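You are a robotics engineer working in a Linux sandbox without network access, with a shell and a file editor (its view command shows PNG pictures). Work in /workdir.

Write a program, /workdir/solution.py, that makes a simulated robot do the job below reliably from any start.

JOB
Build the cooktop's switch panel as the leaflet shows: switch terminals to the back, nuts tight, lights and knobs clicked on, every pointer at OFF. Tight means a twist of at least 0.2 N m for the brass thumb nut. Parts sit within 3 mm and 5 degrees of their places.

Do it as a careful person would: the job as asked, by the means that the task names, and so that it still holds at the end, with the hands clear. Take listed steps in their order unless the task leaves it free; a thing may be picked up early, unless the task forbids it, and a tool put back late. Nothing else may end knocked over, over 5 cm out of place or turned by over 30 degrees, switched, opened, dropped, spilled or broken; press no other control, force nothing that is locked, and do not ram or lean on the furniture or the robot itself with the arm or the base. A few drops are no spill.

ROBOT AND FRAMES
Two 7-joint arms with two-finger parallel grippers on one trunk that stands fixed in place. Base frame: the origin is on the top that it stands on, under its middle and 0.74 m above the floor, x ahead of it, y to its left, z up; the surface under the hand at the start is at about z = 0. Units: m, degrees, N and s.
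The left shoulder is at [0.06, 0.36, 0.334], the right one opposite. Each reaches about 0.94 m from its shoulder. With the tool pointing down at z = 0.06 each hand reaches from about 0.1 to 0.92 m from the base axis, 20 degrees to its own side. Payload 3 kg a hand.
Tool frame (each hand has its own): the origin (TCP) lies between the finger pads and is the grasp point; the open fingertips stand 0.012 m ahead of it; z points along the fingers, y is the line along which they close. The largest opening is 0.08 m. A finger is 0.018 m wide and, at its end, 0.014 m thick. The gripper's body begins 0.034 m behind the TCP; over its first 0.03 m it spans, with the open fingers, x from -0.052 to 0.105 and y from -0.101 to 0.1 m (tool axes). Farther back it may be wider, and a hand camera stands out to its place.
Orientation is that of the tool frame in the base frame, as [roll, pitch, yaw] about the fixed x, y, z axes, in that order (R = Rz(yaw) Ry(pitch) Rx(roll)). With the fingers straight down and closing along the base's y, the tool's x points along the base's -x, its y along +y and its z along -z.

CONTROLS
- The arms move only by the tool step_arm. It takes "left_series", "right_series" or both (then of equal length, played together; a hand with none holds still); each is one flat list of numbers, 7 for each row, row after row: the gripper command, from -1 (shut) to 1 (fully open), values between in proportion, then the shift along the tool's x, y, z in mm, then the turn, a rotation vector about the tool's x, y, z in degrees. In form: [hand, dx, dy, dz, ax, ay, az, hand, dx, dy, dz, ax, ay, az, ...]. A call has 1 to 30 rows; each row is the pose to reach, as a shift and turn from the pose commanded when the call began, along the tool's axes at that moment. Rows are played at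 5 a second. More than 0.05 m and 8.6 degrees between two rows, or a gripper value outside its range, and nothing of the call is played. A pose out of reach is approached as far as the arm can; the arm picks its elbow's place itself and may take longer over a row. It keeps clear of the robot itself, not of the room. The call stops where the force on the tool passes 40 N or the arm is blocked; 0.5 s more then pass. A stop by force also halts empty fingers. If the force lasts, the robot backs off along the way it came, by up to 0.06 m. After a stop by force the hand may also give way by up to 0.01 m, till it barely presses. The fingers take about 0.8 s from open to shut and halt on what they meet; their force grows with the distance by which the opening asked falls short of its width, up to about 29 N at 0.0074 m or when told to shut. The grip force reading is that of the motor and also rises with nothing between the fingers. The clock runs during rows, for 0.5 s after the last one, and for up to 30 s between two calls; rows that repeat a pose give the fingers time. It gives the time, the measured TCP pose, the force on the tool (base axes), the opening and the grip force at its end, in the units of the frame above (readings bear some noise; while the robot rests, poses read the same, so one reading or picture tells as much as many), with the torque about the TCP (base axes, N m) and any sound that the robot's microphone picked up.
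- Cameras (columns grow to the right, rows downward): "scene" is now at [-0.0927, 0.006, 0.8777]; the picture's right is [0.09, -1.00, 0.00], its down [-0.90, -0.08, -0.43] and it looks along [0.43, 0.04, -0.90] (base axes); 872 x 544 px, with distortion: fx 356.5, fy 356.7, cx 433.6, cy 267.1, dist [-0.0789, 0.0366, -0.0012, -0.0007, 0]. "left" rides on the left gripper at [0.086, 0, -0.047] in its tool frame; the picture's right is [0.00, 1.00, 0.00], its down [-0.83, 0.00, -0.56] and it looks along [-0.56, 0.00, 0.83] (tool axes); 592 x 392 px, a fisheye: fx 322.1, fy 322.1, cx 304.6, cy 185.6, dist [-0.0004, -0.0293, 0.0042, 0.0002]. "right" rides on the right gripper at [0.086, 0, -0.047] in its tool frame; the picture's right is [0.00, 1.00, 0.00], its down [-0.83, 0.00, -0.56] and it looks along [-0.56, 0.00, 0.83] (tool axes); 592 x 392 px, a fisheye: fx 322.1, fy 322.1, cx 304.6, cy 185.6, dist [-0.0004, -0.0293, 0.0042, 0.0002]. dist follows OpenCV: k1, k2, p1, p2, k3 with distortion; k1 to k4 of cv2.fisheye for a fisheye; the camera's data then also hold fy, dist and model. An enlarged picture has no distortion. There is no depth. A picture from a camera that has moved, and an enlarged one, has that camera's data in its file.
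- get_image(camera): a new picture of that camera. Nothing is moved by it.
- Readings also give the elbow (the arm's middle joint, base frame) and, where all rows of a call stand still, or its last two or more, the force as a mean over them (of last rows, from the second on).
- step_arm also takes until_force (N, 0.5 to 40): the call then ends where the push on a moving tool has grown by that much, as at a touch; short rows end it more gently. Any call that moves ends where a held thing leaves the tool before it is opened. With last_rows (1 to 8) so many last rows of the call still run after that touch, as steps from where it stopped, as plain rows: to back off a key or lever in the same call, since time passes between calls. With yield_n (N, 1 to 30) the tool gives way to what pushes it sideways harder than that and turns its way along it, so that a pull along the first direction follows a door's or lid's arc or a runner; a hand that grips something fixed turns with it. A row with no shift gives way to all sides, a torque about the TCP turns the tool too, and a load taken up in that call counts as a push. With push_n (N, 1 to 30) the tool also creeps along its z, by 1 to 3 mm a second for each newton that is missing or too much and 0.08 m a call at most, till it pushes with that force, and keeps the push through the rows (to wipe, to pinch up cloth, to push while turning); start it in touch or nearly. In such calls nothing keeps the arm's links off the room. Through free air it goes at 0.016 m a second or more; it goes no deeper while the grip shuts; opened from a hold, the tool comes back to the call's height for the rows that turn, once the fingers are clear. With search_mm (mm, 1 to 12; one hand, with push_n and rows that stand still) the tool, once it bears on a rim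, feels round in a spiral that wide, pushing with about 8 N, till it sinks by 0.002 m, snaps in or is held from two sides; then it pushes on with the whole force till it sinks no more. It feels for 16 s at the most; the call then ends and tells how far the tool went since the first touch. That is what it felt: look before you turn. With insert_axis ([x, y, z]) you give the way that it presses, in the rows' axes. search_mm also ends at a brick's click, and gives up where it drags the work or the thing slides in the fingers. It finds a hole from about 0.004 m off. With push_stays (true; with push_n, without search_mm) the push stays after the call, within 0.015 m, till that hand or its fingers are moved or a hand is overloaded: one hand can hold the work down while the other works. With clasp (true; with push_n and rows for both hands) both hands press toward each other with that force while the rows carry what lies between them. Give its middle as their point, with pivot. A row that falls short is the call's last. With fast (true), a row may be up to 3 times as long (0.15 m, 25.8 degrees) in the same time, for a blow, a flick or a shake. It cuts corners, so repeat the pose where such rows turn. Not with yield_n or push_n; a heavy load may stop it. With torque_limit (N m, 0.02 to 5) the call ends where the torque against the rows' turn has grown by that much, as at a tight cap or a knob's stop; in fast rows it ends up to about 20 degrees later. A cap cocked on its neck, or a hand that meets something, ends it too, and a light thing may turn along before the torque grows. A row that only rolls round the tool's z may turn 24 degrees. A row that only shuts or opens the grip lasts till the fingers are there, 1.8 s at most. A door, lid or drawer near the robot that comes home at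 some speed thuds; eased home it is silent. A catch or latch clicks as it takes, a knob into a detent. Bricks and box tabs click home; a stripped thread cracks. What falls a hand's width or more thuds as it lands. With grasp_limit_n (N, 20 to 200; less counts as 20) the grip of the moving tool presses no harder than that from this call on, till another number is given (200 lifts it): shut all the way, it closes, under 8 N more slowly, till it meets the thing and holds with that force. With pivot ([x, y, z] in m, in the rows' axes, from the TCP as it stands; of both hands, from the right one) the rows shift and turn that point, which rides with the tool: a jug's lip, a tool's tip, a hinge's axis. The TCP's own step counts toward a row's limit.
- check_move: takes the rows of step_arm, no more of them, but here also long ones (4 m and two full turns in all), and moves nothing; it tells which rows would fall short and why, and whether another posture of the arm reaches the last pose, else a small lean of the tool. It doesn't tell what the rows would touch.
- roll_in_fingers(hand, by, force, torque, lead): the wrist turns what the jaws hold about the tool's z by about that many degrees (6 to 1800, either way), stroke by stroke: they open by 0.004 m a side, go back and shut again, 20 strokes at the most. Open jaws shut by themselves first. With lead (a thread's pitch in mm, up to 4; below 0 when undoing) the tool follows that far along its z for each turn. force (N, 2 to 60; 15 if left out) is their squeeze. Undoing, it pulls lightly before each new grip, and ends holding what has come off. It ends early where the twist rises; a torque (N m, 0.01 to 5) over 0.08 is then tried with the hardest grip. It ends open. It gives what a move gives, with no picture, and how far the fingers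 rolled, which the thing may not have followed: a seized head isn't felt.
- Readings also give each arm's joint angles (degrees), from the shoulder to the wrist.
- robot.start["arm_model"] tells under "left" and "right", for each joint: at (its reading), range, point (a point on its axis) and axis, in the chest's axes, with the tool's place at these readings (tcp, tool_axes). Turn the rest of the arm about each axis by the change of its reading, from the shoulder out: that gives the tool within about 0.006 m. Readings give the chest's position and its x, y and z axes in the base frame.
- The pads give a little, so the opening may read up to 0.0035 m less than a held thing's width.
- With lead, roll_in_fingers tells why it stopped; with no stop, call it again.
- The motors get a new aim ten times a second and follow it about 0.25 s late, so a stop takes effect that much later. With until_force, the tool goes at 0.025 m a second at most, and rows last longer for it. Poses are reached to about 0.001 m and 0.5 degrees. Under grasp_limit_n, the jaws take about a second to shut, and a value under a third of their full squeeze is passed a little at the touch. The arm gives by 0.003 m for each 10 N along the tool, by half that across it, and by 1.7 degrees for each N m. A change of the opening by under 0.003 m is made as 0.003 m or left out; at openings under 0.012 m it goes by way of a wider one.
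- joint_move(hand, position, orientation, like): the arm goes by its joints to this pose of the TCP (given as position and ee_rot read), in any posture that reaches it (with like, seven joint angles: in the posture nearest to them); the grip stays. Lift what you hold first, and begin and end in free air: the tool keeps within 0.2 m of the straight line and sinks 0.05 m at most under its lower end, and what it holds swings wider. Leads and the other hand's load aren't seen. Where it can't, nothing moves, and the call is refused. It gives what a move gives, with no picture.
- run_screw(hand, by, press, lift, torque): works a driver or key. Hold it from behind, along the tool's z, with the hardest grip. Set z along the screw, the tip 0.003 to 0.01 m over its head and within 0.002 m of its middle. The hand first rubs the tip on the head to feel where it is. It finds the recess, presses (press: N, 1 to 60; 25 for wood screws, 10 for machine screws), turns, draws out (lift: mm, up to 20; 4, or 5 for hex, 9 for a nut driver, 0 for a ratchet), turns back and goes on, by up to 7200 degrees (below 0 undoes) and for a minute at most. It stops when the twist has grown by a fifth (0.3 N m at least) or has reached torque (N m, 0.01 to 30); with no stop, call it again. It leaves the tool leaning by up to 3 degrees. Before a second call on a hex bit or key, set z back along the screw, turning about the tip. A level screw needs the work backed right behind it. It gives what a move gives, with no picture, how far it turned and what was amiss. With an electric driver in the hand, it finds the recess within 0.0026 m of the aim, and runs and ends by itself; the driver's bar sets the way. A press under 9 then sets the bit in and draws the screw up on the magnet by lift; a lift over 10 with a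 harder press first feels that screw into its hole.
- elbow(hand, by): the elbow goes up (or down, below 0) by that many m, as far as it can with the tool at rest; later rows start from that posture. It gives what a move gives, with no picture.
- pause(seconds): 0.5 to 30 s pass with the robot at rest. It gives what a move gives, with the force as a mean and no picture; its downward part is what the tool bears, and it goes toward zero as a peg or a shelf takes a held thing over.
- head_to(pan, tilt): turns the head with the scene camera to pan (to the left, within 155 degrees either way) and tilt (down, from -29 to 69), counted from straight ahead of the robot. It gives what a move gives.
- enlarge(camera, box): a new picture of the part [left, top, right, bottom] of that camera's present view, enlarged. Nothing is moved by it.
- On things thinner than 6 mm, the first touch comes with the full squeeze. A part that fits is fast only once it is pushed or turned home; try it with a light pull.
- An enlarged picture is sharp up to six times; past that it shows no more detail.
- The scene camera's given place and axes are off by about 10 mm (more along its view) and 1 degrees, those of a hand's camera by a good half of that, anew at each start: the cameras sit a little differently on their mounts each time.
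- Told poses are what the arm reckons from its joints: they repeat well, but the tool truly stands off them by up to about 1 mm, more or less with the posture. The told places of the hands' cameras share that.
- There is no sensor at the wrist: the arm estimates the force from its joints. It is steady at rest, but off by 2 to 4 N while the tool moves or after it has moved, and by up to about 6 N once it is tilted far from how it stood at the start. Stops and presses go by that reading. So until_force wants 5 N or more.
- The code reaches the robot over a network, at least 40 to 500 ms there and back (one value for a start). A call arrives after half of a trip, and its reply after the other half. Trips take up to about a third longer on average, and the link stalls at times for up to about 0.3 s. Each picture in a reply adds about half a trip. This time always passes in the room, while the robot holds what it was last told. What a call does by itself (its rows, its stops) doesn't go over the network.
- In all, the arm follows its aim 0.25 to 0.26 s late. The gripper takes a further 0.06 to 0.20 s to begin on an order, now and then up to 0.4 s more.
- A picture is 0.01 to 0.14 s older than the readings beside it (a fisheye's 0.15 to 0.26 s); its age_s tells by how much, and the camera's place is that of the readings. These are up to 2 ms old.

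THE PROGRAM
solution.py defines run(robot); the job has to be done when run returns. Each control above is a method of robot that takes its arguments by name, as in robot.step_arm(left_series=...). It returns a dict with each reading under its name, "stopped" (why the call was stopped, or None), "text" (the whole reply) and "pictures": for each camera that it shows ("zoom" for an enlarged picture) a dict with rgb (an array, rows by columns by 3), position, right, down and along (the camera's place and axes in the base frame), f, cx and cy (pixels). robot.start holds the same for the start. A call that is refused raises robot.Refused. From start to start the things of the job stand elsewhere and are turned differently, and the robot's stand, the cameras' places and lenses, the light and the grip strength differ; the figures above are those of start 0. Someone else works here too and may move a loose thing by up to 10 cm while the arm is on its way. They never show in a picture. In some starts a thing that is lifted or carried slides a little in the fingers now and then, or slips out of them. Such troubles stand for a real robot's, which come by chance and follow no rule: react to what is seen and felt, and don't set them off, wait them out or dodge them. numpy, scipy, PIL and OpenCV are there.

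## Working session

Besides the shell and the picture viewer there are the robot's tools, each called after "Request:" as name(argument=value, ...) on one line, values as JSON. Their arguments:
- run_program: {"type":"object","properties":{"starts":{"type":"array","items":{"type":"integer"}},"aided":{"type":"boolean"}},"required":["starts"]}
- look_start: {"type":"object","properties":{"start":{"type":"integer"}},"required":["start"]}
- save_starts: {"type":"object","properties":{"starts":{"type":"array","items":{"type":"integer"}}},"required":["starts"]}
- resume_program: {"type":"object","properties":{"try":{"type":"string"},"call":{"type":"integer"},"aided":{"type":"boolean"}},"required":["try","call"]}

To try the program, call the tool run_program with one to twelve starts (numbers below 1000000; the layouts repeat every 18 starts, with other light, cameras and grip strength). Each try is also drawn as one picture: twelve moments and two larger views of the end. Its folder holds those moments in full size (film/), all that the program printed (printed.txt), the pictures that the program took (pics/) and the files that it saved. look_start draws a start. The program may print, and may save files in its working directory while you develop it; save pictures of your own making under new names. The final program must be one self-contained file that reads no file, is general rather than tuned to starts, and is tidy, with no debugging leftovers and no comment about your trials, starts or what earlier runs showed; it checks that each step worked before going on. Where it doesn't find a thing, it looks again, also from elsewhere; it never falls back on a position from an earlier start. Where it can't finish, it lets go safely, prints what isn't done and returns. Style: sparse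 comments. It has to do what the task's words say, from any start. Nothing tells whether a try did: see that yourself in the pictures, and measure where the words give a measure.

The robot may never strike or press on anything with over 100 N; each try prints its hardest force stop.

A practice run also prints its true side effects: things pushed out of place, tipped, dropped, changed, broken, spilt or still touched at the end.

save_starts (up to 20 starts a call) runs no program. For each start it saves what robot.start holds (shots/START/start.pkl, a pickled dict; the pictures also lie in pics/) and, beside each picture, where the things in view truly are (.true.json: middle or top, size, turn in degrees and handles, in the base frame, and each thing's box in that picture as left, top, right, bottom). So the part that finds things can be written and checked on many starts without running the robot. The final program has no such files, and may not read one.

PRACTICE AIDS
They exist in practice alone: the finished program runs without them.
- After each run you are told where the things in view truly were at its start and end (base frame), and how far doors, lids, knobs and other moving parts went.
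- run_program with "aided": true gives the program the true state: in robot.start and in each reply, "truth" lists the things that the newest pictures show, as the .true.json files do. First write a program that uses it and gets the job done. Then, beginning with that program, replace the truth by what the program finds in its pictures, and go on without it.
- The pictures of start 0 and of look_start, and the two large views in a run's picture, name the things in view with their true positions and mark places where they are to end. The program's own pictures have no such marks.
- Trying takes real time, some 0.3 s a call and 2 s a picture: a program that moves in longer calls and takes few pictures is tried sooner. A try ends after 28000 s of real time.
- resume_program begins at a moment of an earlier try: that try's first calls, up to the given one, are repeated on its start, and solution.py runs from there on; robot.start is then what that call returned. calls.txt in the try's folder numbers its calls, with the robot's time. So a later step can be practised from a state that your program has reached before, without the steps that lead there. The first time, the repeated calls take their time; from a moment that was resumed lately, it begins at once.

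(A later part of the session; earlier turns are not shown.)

```bash
cd /workdir; ls; ls dev; wc -l dev/*.py
```

```text
best_051.py
dev
dev_old4
dev_old9
pics
runs
shots
solution.py
start0
__pycache__
ba0.py
ba1.py
body.py
build.py
cal0.npy
cal0.pkl
core.py
dev.sh
ev.sh
ex.py
geo.py
job.py
kin.py
last.sh
lg.py
lib0.py
m.py
mech.py
mont.py
ov.py
panels.pkl
parts.py
plan.py
rep.py
scenecal.pkl
show.py
sight.py
t_core.py
t_draw.py
t_find.py
t_guard.py
t_guard2.py
t_guard3.py
t_map.py
t_plan.py
t_scenecal.py
tl.py
tri.py
tru.py
view.py
wrap.py
x_drag.py
x_guard.py
    51 dev/ba0.py
    24 dev/ba1.py
    27 dev/body.py
    12 dev/build.py
   442 dev/core.py
    17 dev/ex.py
    50 dev/geo.py
   608 dev/job.py
    34 dev/kin.py
    10 dev/lg.py
    67 dev/lib0.py
    40 dev/m.py
    74 dev/mech.py
    17 dev/mont.py
    14 dev/ov.py
   270 dev/parts.py
   179 dev/plan.py
     4 dev/rep.py
    12 dev/show.py
   414 dev/sight.py
    11 dev/t_core.py
    11 dev/t_draw.py
    37 dev/t_find.py
    21 dev/t_guard.py
    33 dev/t_guard2.py
    41 dev/t_guard3.py
    11 dev/t_map.py
    51 dev/t_plan.py
    17 dev/t_scenecal.py
    10 dev/tl.py
    19 dev/tri.py
    20 dev/tru.py
   195 dev/view.py
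   129 dev/wrap.py
    20 dev/x_drag.py
    23 dev/x_guard.py
  3015 total
```

```bash
cd /workdir; cat dev/core.py
```

```text
"""Builds the cooktop's switch panel.

Lengths are in mm, angles in degrees, poses 4x4 matrices in the base frame.
A part's frame has x to its back, y to its left and z up.
"""
import contextlib
import functools
import itertools

import cv2
import numpy as np
from numpy.linalg import inv, norm
from scipy.optimize import least_squares
from scipy.spatial import cKDTree
from scipy.spatial.transform import Rotation


class Trouble(Exception):
    """A step did not work."""


class Refusal(Trouble):
    """A move cannot be made."""


# ---------------------------------------------------------------- geometry

def spin(axis, angle):
    a = np.radians(angle)
    k = "xyz".index(axis)
    i, j = (k + 1) % 3, (k + 2) % 3
    m = np.zeros(np.shape(a) + (3, 3))
    m[..., k, k] = 1
    m[..., i, i] = m[..., j, j] = np.cos(a)
    m[..., j, i] = np.sin(a)
    m[..., i, j] = -np.sin(a)
    return m


def pose_of(position, axes):
    pose = np.eye(4)
    pose[:3, :3], pose[:3, 3] = axes, position
    return pose


def shift(x=0.0, y=0.0, z=0.0):
    return pose_of((x, y, z), np.eye(3))


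def turn(axis, angle):
    return pose_of((0, 0, 0), spin(axis, angle))


def twist(v):
    return pose_of(v[:3], Rotation.from_rotvec(v[3:], degrees=True).as_matrix())


def untwist(pose):
    return np.r_[pose[:3, 3], Rotation.from_matrix(pose[:3, :3]).as_rotvec(degrees=True)]


def apart(a, b):
    v = untwist(inv(a) @ b)
    return norm(v[:3]), norm(v[3:])


def between(a, b, count):
    v = untwist(inv(a) @ b)
    return [a @ twist(v * (i + 1) / count) for i in range(count)]


def carry(pose, points):
    return np.asarray(points, float) @ pose[:3, :3].T + pose[:3, 3]


def heading(v):
    return np.degrees(np.arctan2(v[1], v[0]))


def lattice(xs, ys, zs, step=8):
    ticks = [np.linspace(a, b, int(np.ceil((b - a) / step)) + 1) for a, b in (xs, ys, zs)]
    return np.stack(np.meshgrid(*ticks), -1).reshape(-1, 3)


def circle(radius, z, x=0.0, y=0.0, count=24):
    a = np.linspace(0, 2 * np.pi, count, endpoint=False)
    return np.stack([x + radius * np.cos(a), y + radius * np.sin(a), z + 0 * a], 1)


def tilt(pose):
    return np.degrees(np.arccos(np.clip(pose[2, 2], -1, 1)))


def ramp(values, low, high):
    return np.clip((values - low) / (high - low), 0, 1)


def best_of(score, centre, spread, count=600, rounds=4, narrowing=0.4, enough=-np.inf):
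    """Random search for the highest score, narrowing round by round."""
    random = np.random.default_rng(0)
    for i in range(rounds):
        trials = centre + np.multiply(spread, narrowing ** i) * random.uniform(-1, 1, (count, len(centre)))
        trials[0] = centre
        values = score(trials)
        centre = trials[values.argmax()]
        if values.max() < enough:
            break
    return centre, values.max()


DOWN = np.diag([-1.0, 1, -1, 1])


# -------------------------------------------------------------------- arms

def beads(link, a, b, radius, count, guard=8):
    return [(link, *p, radius, radius + guard) for p in np.linspace(a, b, count)]


LIMITS = np.array([[-164, 164], [-99, 99], [-164, 164], [6, 174], [-164, 164], [-33, 179], [-209, 119]])
UPPER_ARM, FOREARM, WRIST = np.array([[82.5, 0, 316], [-82.5, 0, 384], [-88, 0, 207]])

# Balls that fill an arm: link, centre in the link's frame, radius, and radius as the robot's own guard sees it.
BODY = np.array(
    beads(0, (0, 0, -310), (0, 0, -200), 76, 4, 20) + beads(0, (-70, -22, -300), (-70, 22, -300), 80, 2)
    + beads(1, (0, 0, -160), (0, -70, 0), 60, 5)
    + beads(2, (0, 70, 0), (0, 0, 170), 60, 5) + beads(2, (0, 0, 0), (0, 0, 80), 60, 2)
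    + beads(3, (-82, 0, -110), (0, 55, 0), 60, 4) + beads(4, (0, -55, 0), (-82, 0, 110), 60, 4)
    + beads(5, (0, 0, -230), (0, 40, -170), 57, 2) + beads(5, (0, 75, -140), (0, 85, -50), 35, 3)
    + beads(5, (0, 30, 0), (0, 70, 0), 55, 2, 2)
    + beads(6, (0, 0, 0), (-88, 0, -30), 55, 3) + beads(6, (-88, 0, 20), (-88, 0, 65), 47, 2)
    + beads(7, (0, -66, -122), (0, 66, -122), 30, 3) + beads(7, (0, -72, -68), (0, 72, -68), 34, 5)
    + beads(7, (-43, -14, -55), (-43, 14, -55), 14, 2, 7) + beads(7, (50, 0, -85), (91, 0, -68), 22, 2, 3)
    + beads(7, (0, -42, 0), (0, 42, 0), 13, 4, 6))


def hand_boxes(opening):
    """The hand as boxes in the tool frame: lower and upper corners, and the margin to keep."""
    y = opening / 2
    boxes = [(-9, y, -8, 9, y + 14, 12, 1.5), (-10, y + 2, -34, 10, y + 24, -8, 1),
             (-9, -y - 14, -8, 9, -y, 12, 1.5), (-10, -y - 24, -34, 10, -y - 2, -8, 1),
             (-23, -90, -50, 21, 90, -34.5, 2), (-18, -100, -50, 18, 100, -38, 2), (-33, -102, -100, 33, 102, -46, 3),
             (-52, -26, -100, -30, 26, -46, 3), (30, -8, -100, 80, 8, -62, 3), (75, -14, -75, 104, 14, -46, 3)]
    boxes = np.array(boxes)
    return boxes[:, :3], boxes[:, 3:6], boxes[:, 6]


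def hand_height(pose, opening):
    """How far the hand's lowest corner is over the bench."""
    low, high, _ = hand_boxes(opening)
    return pose[2, 3] + np.minimum(low * pose[2, :3], high * pose[2, :3]).sum(1).min()


class Arm:
    def __init__(self, side, reply):
        self.side = side
        self.outward = 1 if side == "left" else -1
        self.shoulder = np.array([60, 360 * self.outward, 334.3])
        self.sense = np.array([-self.outward, 1] * 3 + [-self.outward])
        self.body = BODY
        self.read(reply)
        self.aim, self.opening, self.parking, self.retreat = self.pose, 80, None, []

    def read(self, reply):
        def get(name):
            return np.array(reply[f"{self.side}_{name}"], float)

        self.joints, self.gap = get("joint angles"), get("finger_gap") * 1000
        self.pose = pose_of(get("position") * 1000,
                            Rotation.from_euler("xyz", get("ee_rot"), degrees=True).as_matrix())

    def bear(self, points):
        """Counts these points (tool frame) as part of the hand."""
        self.body = np.vstack([BODY] + [np.r_[7, p, 4, 4] for p in points])

    def links(self, joints):
        q = np.asarray(joints, float) * self.sense
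        axes = [spin("z", 0 * q[..., 0])]
        for i, axis in enumerate("zyzyzyz"):
            axes.append(axes[-1] @ spin(axis, q[..., i]))
        shoulder = self.shoulder + 0 * q[..., :3]
        elbow = shoulder + axes[3] @ UPPER_ARM
        wrist = elbow + axes[4] @ FOREARM
        origins = [shoulder] * 3 + [elbow] * 2 + [wrist] * 2 + [wrist + axes[6] @ WRIST]
        return np.stack(origins, -2), np.stack(axes, -3)

    def tool(self, joints):
        origins, axes = self.links(joints)
        return pose_of(origins[7], axes[7])

    def lowest(self, pose):
        hand = self.body[self.body[:, 0] == 7]
        return (carry(pose, hand[:, 1:4])[:, 2] - hand[:, 4]).min()

    def balls(self, joints):
        origins, axes = self.links(joints)
        link = self.body[:, 0].astype(int)
        return origins[..., link, :] + (axes[..., link, :, :] @ self.body[:, 1:4, None])[..., 0]

    def solve(self, pose):
        """All postures that reach a pose, in steps of the last joint."""
        q7 = np.arange(LIMITS[6, 0] + 3, LIMITS[6, 1] - 2, 2.5) * self.sense[6]
        r6 = pose[:3, :3] @ spin("z", -q7)
        v6 = np.einsum("nji,nj->ni", r6, self.shoulder - pose[:3, 3] + r6 @ WRIST)
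        a, b = norm(UPPER_ARM), norm(FOREARM)
        found = []
        with np.errstate(invalid="ignore"):
            q4 = np.degrees(np.arccos(((v6 ** 2).sum(1) - a * a - b * b) / (2 * a * b))
                            + np.arctan2(UPPER_ARM[0], UPPER_ARM[2]) - np.arctan2(FOREARM[0], FOREARM[2]))
            v4 = -FOREARM - spin("y", -q4) @ UPPER_ARM
            for s, t in itertools.product((1, -1), repeat=2):
                q6 = np.degrees(s * np.arccos(v4[:, 2] / np.hypot(v6[:, 0], v6[:, 2]))
                                - np.arctan2(v6[:, 0], v6[:, 2]))
                q5 = heading(v4.T) - heading(np.einsum("nij,nj->in", spin("y", q6), v6))
                r3 = r6 @ spin("y", -q6) @ spin("z", -q5) @ spin("y", -q4)
                q1, q3 = heading(t * r3[:, :, 2].T), heading(t * r3[:, 2].T * [[-1], [1], [0]])
                q = np.stack([q1, t * np.degrees(np.arccos(r3[:, 2, 2])), q3, q4, q5, q6], 1)
                found.append(np.c_[(q + 180) % 360 - 180, q7] * self.sense)
        found = np.vstack(found)
        return found[((found > LIMITS[:, 0] + 1.5) & (found < LIMITS[:, 1] - 1.5)).all(1)]


def strain(joints):
    """How awkward postures are."""
    room = np.minimum(joints - LIMITS[:, 0], LIMITS[:, 1] - joints)
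    return (np.maximum(np.array([15, 15, 15, 8, 15, 10, 20]) - room, 0).sum(1) * 3
            + abs(joints) @ [0.05, 0, 0.25, 0, 0.3, 0, 0] + np.maximum(80 - joints[:, 3], 0))


def gaps(a, a_radii, b, b_radii):
    d = (a ** 2).sum(-1)[..., :, None] + (b ** 2).sum(-1)[..., None, :] - 2 * a @ np.swapaxes(b, -1, -2)
    return (np.sqrt(np.maximum(d, 0)) - a_radii[:, None] - b_radii).min((-1, -2))


# ------------------------------------------------------------------ motion

POLE = np.array(beads(0, (0, 0, 0), (-93, 0, 880), 26, 30) + beads(0, (0, 0, 10), (0, 0, 30), 46, 2)
                + beads(0, (0, 0, 103), (68, 0, 103), 16, 5))
TRUNK = np.array(beads(0, (0, 0, 0), (0, 0, 300), 8, 12) + beads(0, (0, 0, 334), (0, 0, 334), 40, 1))
TRAVEL_FLOOR = 82


class Motion:
    """Moves the arms, clear of each other and of the known surroundings."""

    def __init__(self, robot):
        self.robot = robot
        self.arms = [Arm(side, robot.start) for side in ("left", "right")]
        self.walls = cKDTree([[0, 0, -1000]])
        self.random = np.random.default_rng(0)
        self.stopped, self.verdict, self.fast, self.barred = "", "", False, []

    def other(self, arm):
        return self.arms[arm is self.arms[0]]

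    def call(self, control, **args):
        try:
            reply = getattr(self.robot, control)(**args)
        except self.robot.Refused as refusal:
            raise Refusal(f"{control} was refused: {refusal}") from None
        if "left_position" in reply:
            for arm in self.arms:
                arm.read(reply)
        self.stopped = reply.get("stopped") or ""
        if "left the tool" in self.stopped:
            for arm in self.arms:
                arm.aim = arm.pose
            raise Trouble("a part slipped out of the fingers")
        heard = reply["text"].partition("heard:")[2]
        self.fast = (self.fast or "snap" in heard) and "pop" not in heard
        return reply

    def slack(self, arm, joints, floor=None, beside=None, reaching=False):
        """The clearance of each posture, less the margins; a reaching hand is checked elsewhere."""
        other = self.other(arm)
        at, link, radii, guard = arm.balls(joints), arm.body[:, 0], arm.body[:, 4], arm.body[:, 5]
        inner, outer, moving, hand = link <= 2, link >= 5, link >= 2, link == 7
        low, exposed = at[..., 2] - radii, moving & ~(hand & reaching)
        extra = 0 if floor is None else 8
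        slack = [gaps(at[:, outer], guard[outer], at[:, inner], guard[inner]) - 2 - extra,
                 gaps(at[:, moving], guard[moving], other.balls(other.joints if beside is None else beside),
                      other.body[:, 5]) - (2 if reaching else 36) - extra,
                 gaps(at[:, moving], radii[moving], POLE[:, 1:4], POLE[:, 4]) - 12 - extra,
                 gaps(at[:, moving], guard[moving], TRUNK[:, 1:4], TRUNK[:, 4]) - 2 - extra,
                 (self.walls.query(at[:, exposed], distance_upper_bound=130)[0] - radii[exposed]).min(1) - 14 - extra,
                 low[:, moving & ~hand].min(1) - 45]
        if floor is not None:
            slack.append(low[:, moving].min(1) - floor)
        return np.min(slack, 0)

    def postures(self, arm, poses, beside=None):
        """The cost and first posture of the easiest way to follow poses; None if there is none."""
        costs = last = None
        for pose in poses[::-1]:
            joints = arm.solve(pose)
            cost = strain(joints)
            if last is not None and len(joints):
                change = abs(joints[:, None] - last).max(2)
                cost += (costs + 0.5 * change + np.where(change > 45, np.inf, 0)).min(1)
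            best = [i for i in np.argsort(cost)[:70] if np.isfinite(cost[i])]
            if not best:
                return None
            slack = self.slack(arm, joints[best], beside=beside, reaching=pose is not poses[0])
            if slack.max() < 0:
                return None
            last, costs = joints[best][slack >= 0], (cost[best] + 2 * np.maximum(15 - slack, 0))[slack >= 0]
        costs = costs / len(poses) + 0.05 * abs(last - arm.joints).max(1)
        for way in self.barred:
            length, angle = apart(way.poses[-1], poses[-1])
            if way.arm is arm and length < 40:
                alike = abs(last - way.joints) < 15
                costs += 30 * alike[:, :6].all(1) + np.where(alike.all(1) & (length < 8), np.inf, 0)
                costs += way.penalty if max(length, angle) < 4 else 0
        return (costs.min(), last[costs.argmin()]) if np.isfinite(costs.min()) else None

    def route(self, arm, goal):
        ends = np.array([arm.joints, goal])
        excused = np.minimum(self.slack(arm, ends, TRAVEL_FLOOR), 0) - 2

        def free(a, b):
            joints = np.linspace(a, b, int(abs(a - b).max() / 2.5) + 2)
            least = np.minimum((excused + 0.25 * abs(joints[:, None] - ends).max(2)).min(1), 0)
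            return (self.slack(arm, joints, TRAVEL_FLOOR) >= least).all()

        def nudged(joints, mean, spread, count):
            return np.clip(joints + self.random.normal(mean, spread, (count, 7)), LIMITS[:, 0] + 4, LIMITS[:, 1] - 4)

        def roomier(path):
            """A path with one more step, to where the arm has more room."""
            vias = nudged(path[-1], 0, self.random.uniform(4, 14), 120)
            vias = vias[np.argsort(-self.slack(arm, vias, TRAVEL_FLOOR))[:6]]
            return next((path + [via] for via in vias if free(path[-1], via)), path)

        if free(*ends):
            return [goal]
        trees = [[[ends[0]]], [[ends[1]]]]
        for i in range(1500):
            if i % 20 == 19:
                for tree in trees:
                    cramped = [path for path in tree[-3:] if self.slack(arm, path[-1][None], TRAVEL_FLOOR)[0] < 25]
                    tree += [roomier(path) for path in cramped[-1:]]
            via = ends[0] + self.random.choice([0, 1, self.random.random()]) * (ends[1] - ends[0])
            via = nudged(via, [0, -8, 0, -12, 0, 10, 0], 6 + i / 12, 1)[0]
            if arm.tool(via)[2, 3] > 500 + i / 3 or self.slack(arm, via[None], TRAVEL_FLOOR)[0] < 10:
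                continue
            joined = []
            for tree in trees:
                path = min(tree, key=lambda p: norm(p[-1] - via))
                if free(path[-1], via):
                    tree.append(path + [via])
                    joined.append(path)
            if len(joined) == 2:
                path, short = joined[0] + [via] + joined[1][::-1], [0]
                while short[-1] < len(path) - 1:
                    k = short[-1]
                    short.append(next(j for j in range(len(path) - 1, k, -1) if j == k + 1 or free(path[k], path[j])))
                return [path[k] for k in short[1:]]
        raise Refusal(f"no clear way for the {arm.side} arm")

    def swing(self, arm, goal, pose=None, depth=0):
        """One joint move, halved while it is refused or the tool would stray from the straight line."""
        way = arm.links(np.linspace(arm.joints, goal, 21))[0][:, 7]
        stray = norm(way - np.linspace(way[0], way[-1], 21), axis=1).max()
        pose = arm.tool(goal) if pose is None else pose
        reply = None
        if depth == 3 or (stray < 130 and way[:, 2].min() > way[[0, -1], 2].min() - 30):
            angles = Rotation.from_matrix(pose[:3, :3]).as_euler("xyz", degrees=True)
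            try:
                reply = self.call("joint_move", hand=arm.side, position=(pose[:3, 3] / 1000).tolist(),
                                  orientation=angles.tolist(), like=goal.tolist())
            except Refusal:
                if depth == 3:
                    if self.glide(arm, pose, speed=80):
                        return
                    raise
        if reply is None:
            self.swing(arm, (arm.joints + goal) / 2, None, depth + 1)
            return self.swing(arm, goal, pose, depth + 1)
        arm.aim = pose
        if reply["stopped"] or apart(arm.pose, pose)[0] > 4:
            arm.aim = arm.pose
            raise Trouble(f"the {arm.side} arm was stopped on its way: {reply['stopped']}")

    def travel(self, arm, goal, pose=None):
        arm.parking = None
        for attempt in range(3):
            routes = [self.route(arm, goal)]
            routes += [self.route(arm, goal) for _ in range(3) if len(routes[0]) > 1]
            try:
                for via in min(routes, key=lambda route: norm(np.diff([arm.joints, *route], axis=0), axis=1).sum()):
                    self.swing(arm, via, pose if via is goal else None)
                return
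            except Refusal:
                if attempt == 2 or (attempt and len(routes) == 1):
                    raise

    def series(self, arm, poses):
        rows = np.array([np.r_[arm.opening / 40 - 1, untwist(inv(arm.aim) @ pose)] for pose in poses])
        for last, row in zip(rows[:, 4:], rows[1:, 4:]):
            if norm(row - last) > 200:
                row *= 1 - 360 / norm(row)
        return {f"{arm.side}_series": rows.ravel().tolist()}

    def reachable(self, arm, poses):
        self.verdict = self.call("check_move", **self.series(arm, poses))["text"]
        return "fall short" not in self.verdict

    def glide(self, arm, *goals, speed=120, **options):
        """Straight moves through the goals; True if the last one was reached."""
        poses = [arm.aim]
        for goal in goals:
            length, angle = apart(poses[-1], goal)
            poses += between(poses[-1], goal, int(max(length * 5, angle * 15) / speed) + 1)
        for i in range(1, len(poses), 30):
            rows = poses[i:i + 30]
            reply = self.call("step_arm", **self.series(arm, rows), **options)
            length, angle = apart(arm.pose, rows[-1])
            if reply["stopped"] or length > 3 or angle > 2.5:
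                arm.aim = arm.pose
                return False
            arm.aim = rows[-1]
        return True

    def grip(self, arm, opening):
        if opening != arm.opening:
            arm.opening = opening
            self.call("step_arm", **self.series(arm, [arm.aim]))

    def withdraw(self, arm):
        """Takes the hand back the way it came, up to where it can travel."""
        points, arm.retreat = [pose[:3, 3] for pose in arm.retreat], []
        if points:
            points[0] = np.r_[arm.aim[:2, 3], max(points[0][2], arm.aim[2, 3])]
            self.glide(arm, *[pose_of(point, arm.aim[:3, :3]) for point in points], speed=100)
        if arm.lowest(arm.aim) < TRAVEL_FLOOR:
            self.glide(arm, shift(z=TRAVEL_FLOOR + 8 - arm.lowest(arm.aim)) @ arm.aim, speed=100)

    def feel_round(self, arm):
        """Searches for a hole under what the hand holds."""
        self.call("step_arm", **self.series(arm, [arm.aim] * 3), push_n=8, search_mm=4,
                  insert_axis=(-arm.aim[2, :3]).tolist())
        arm.aim = arm.pose
```

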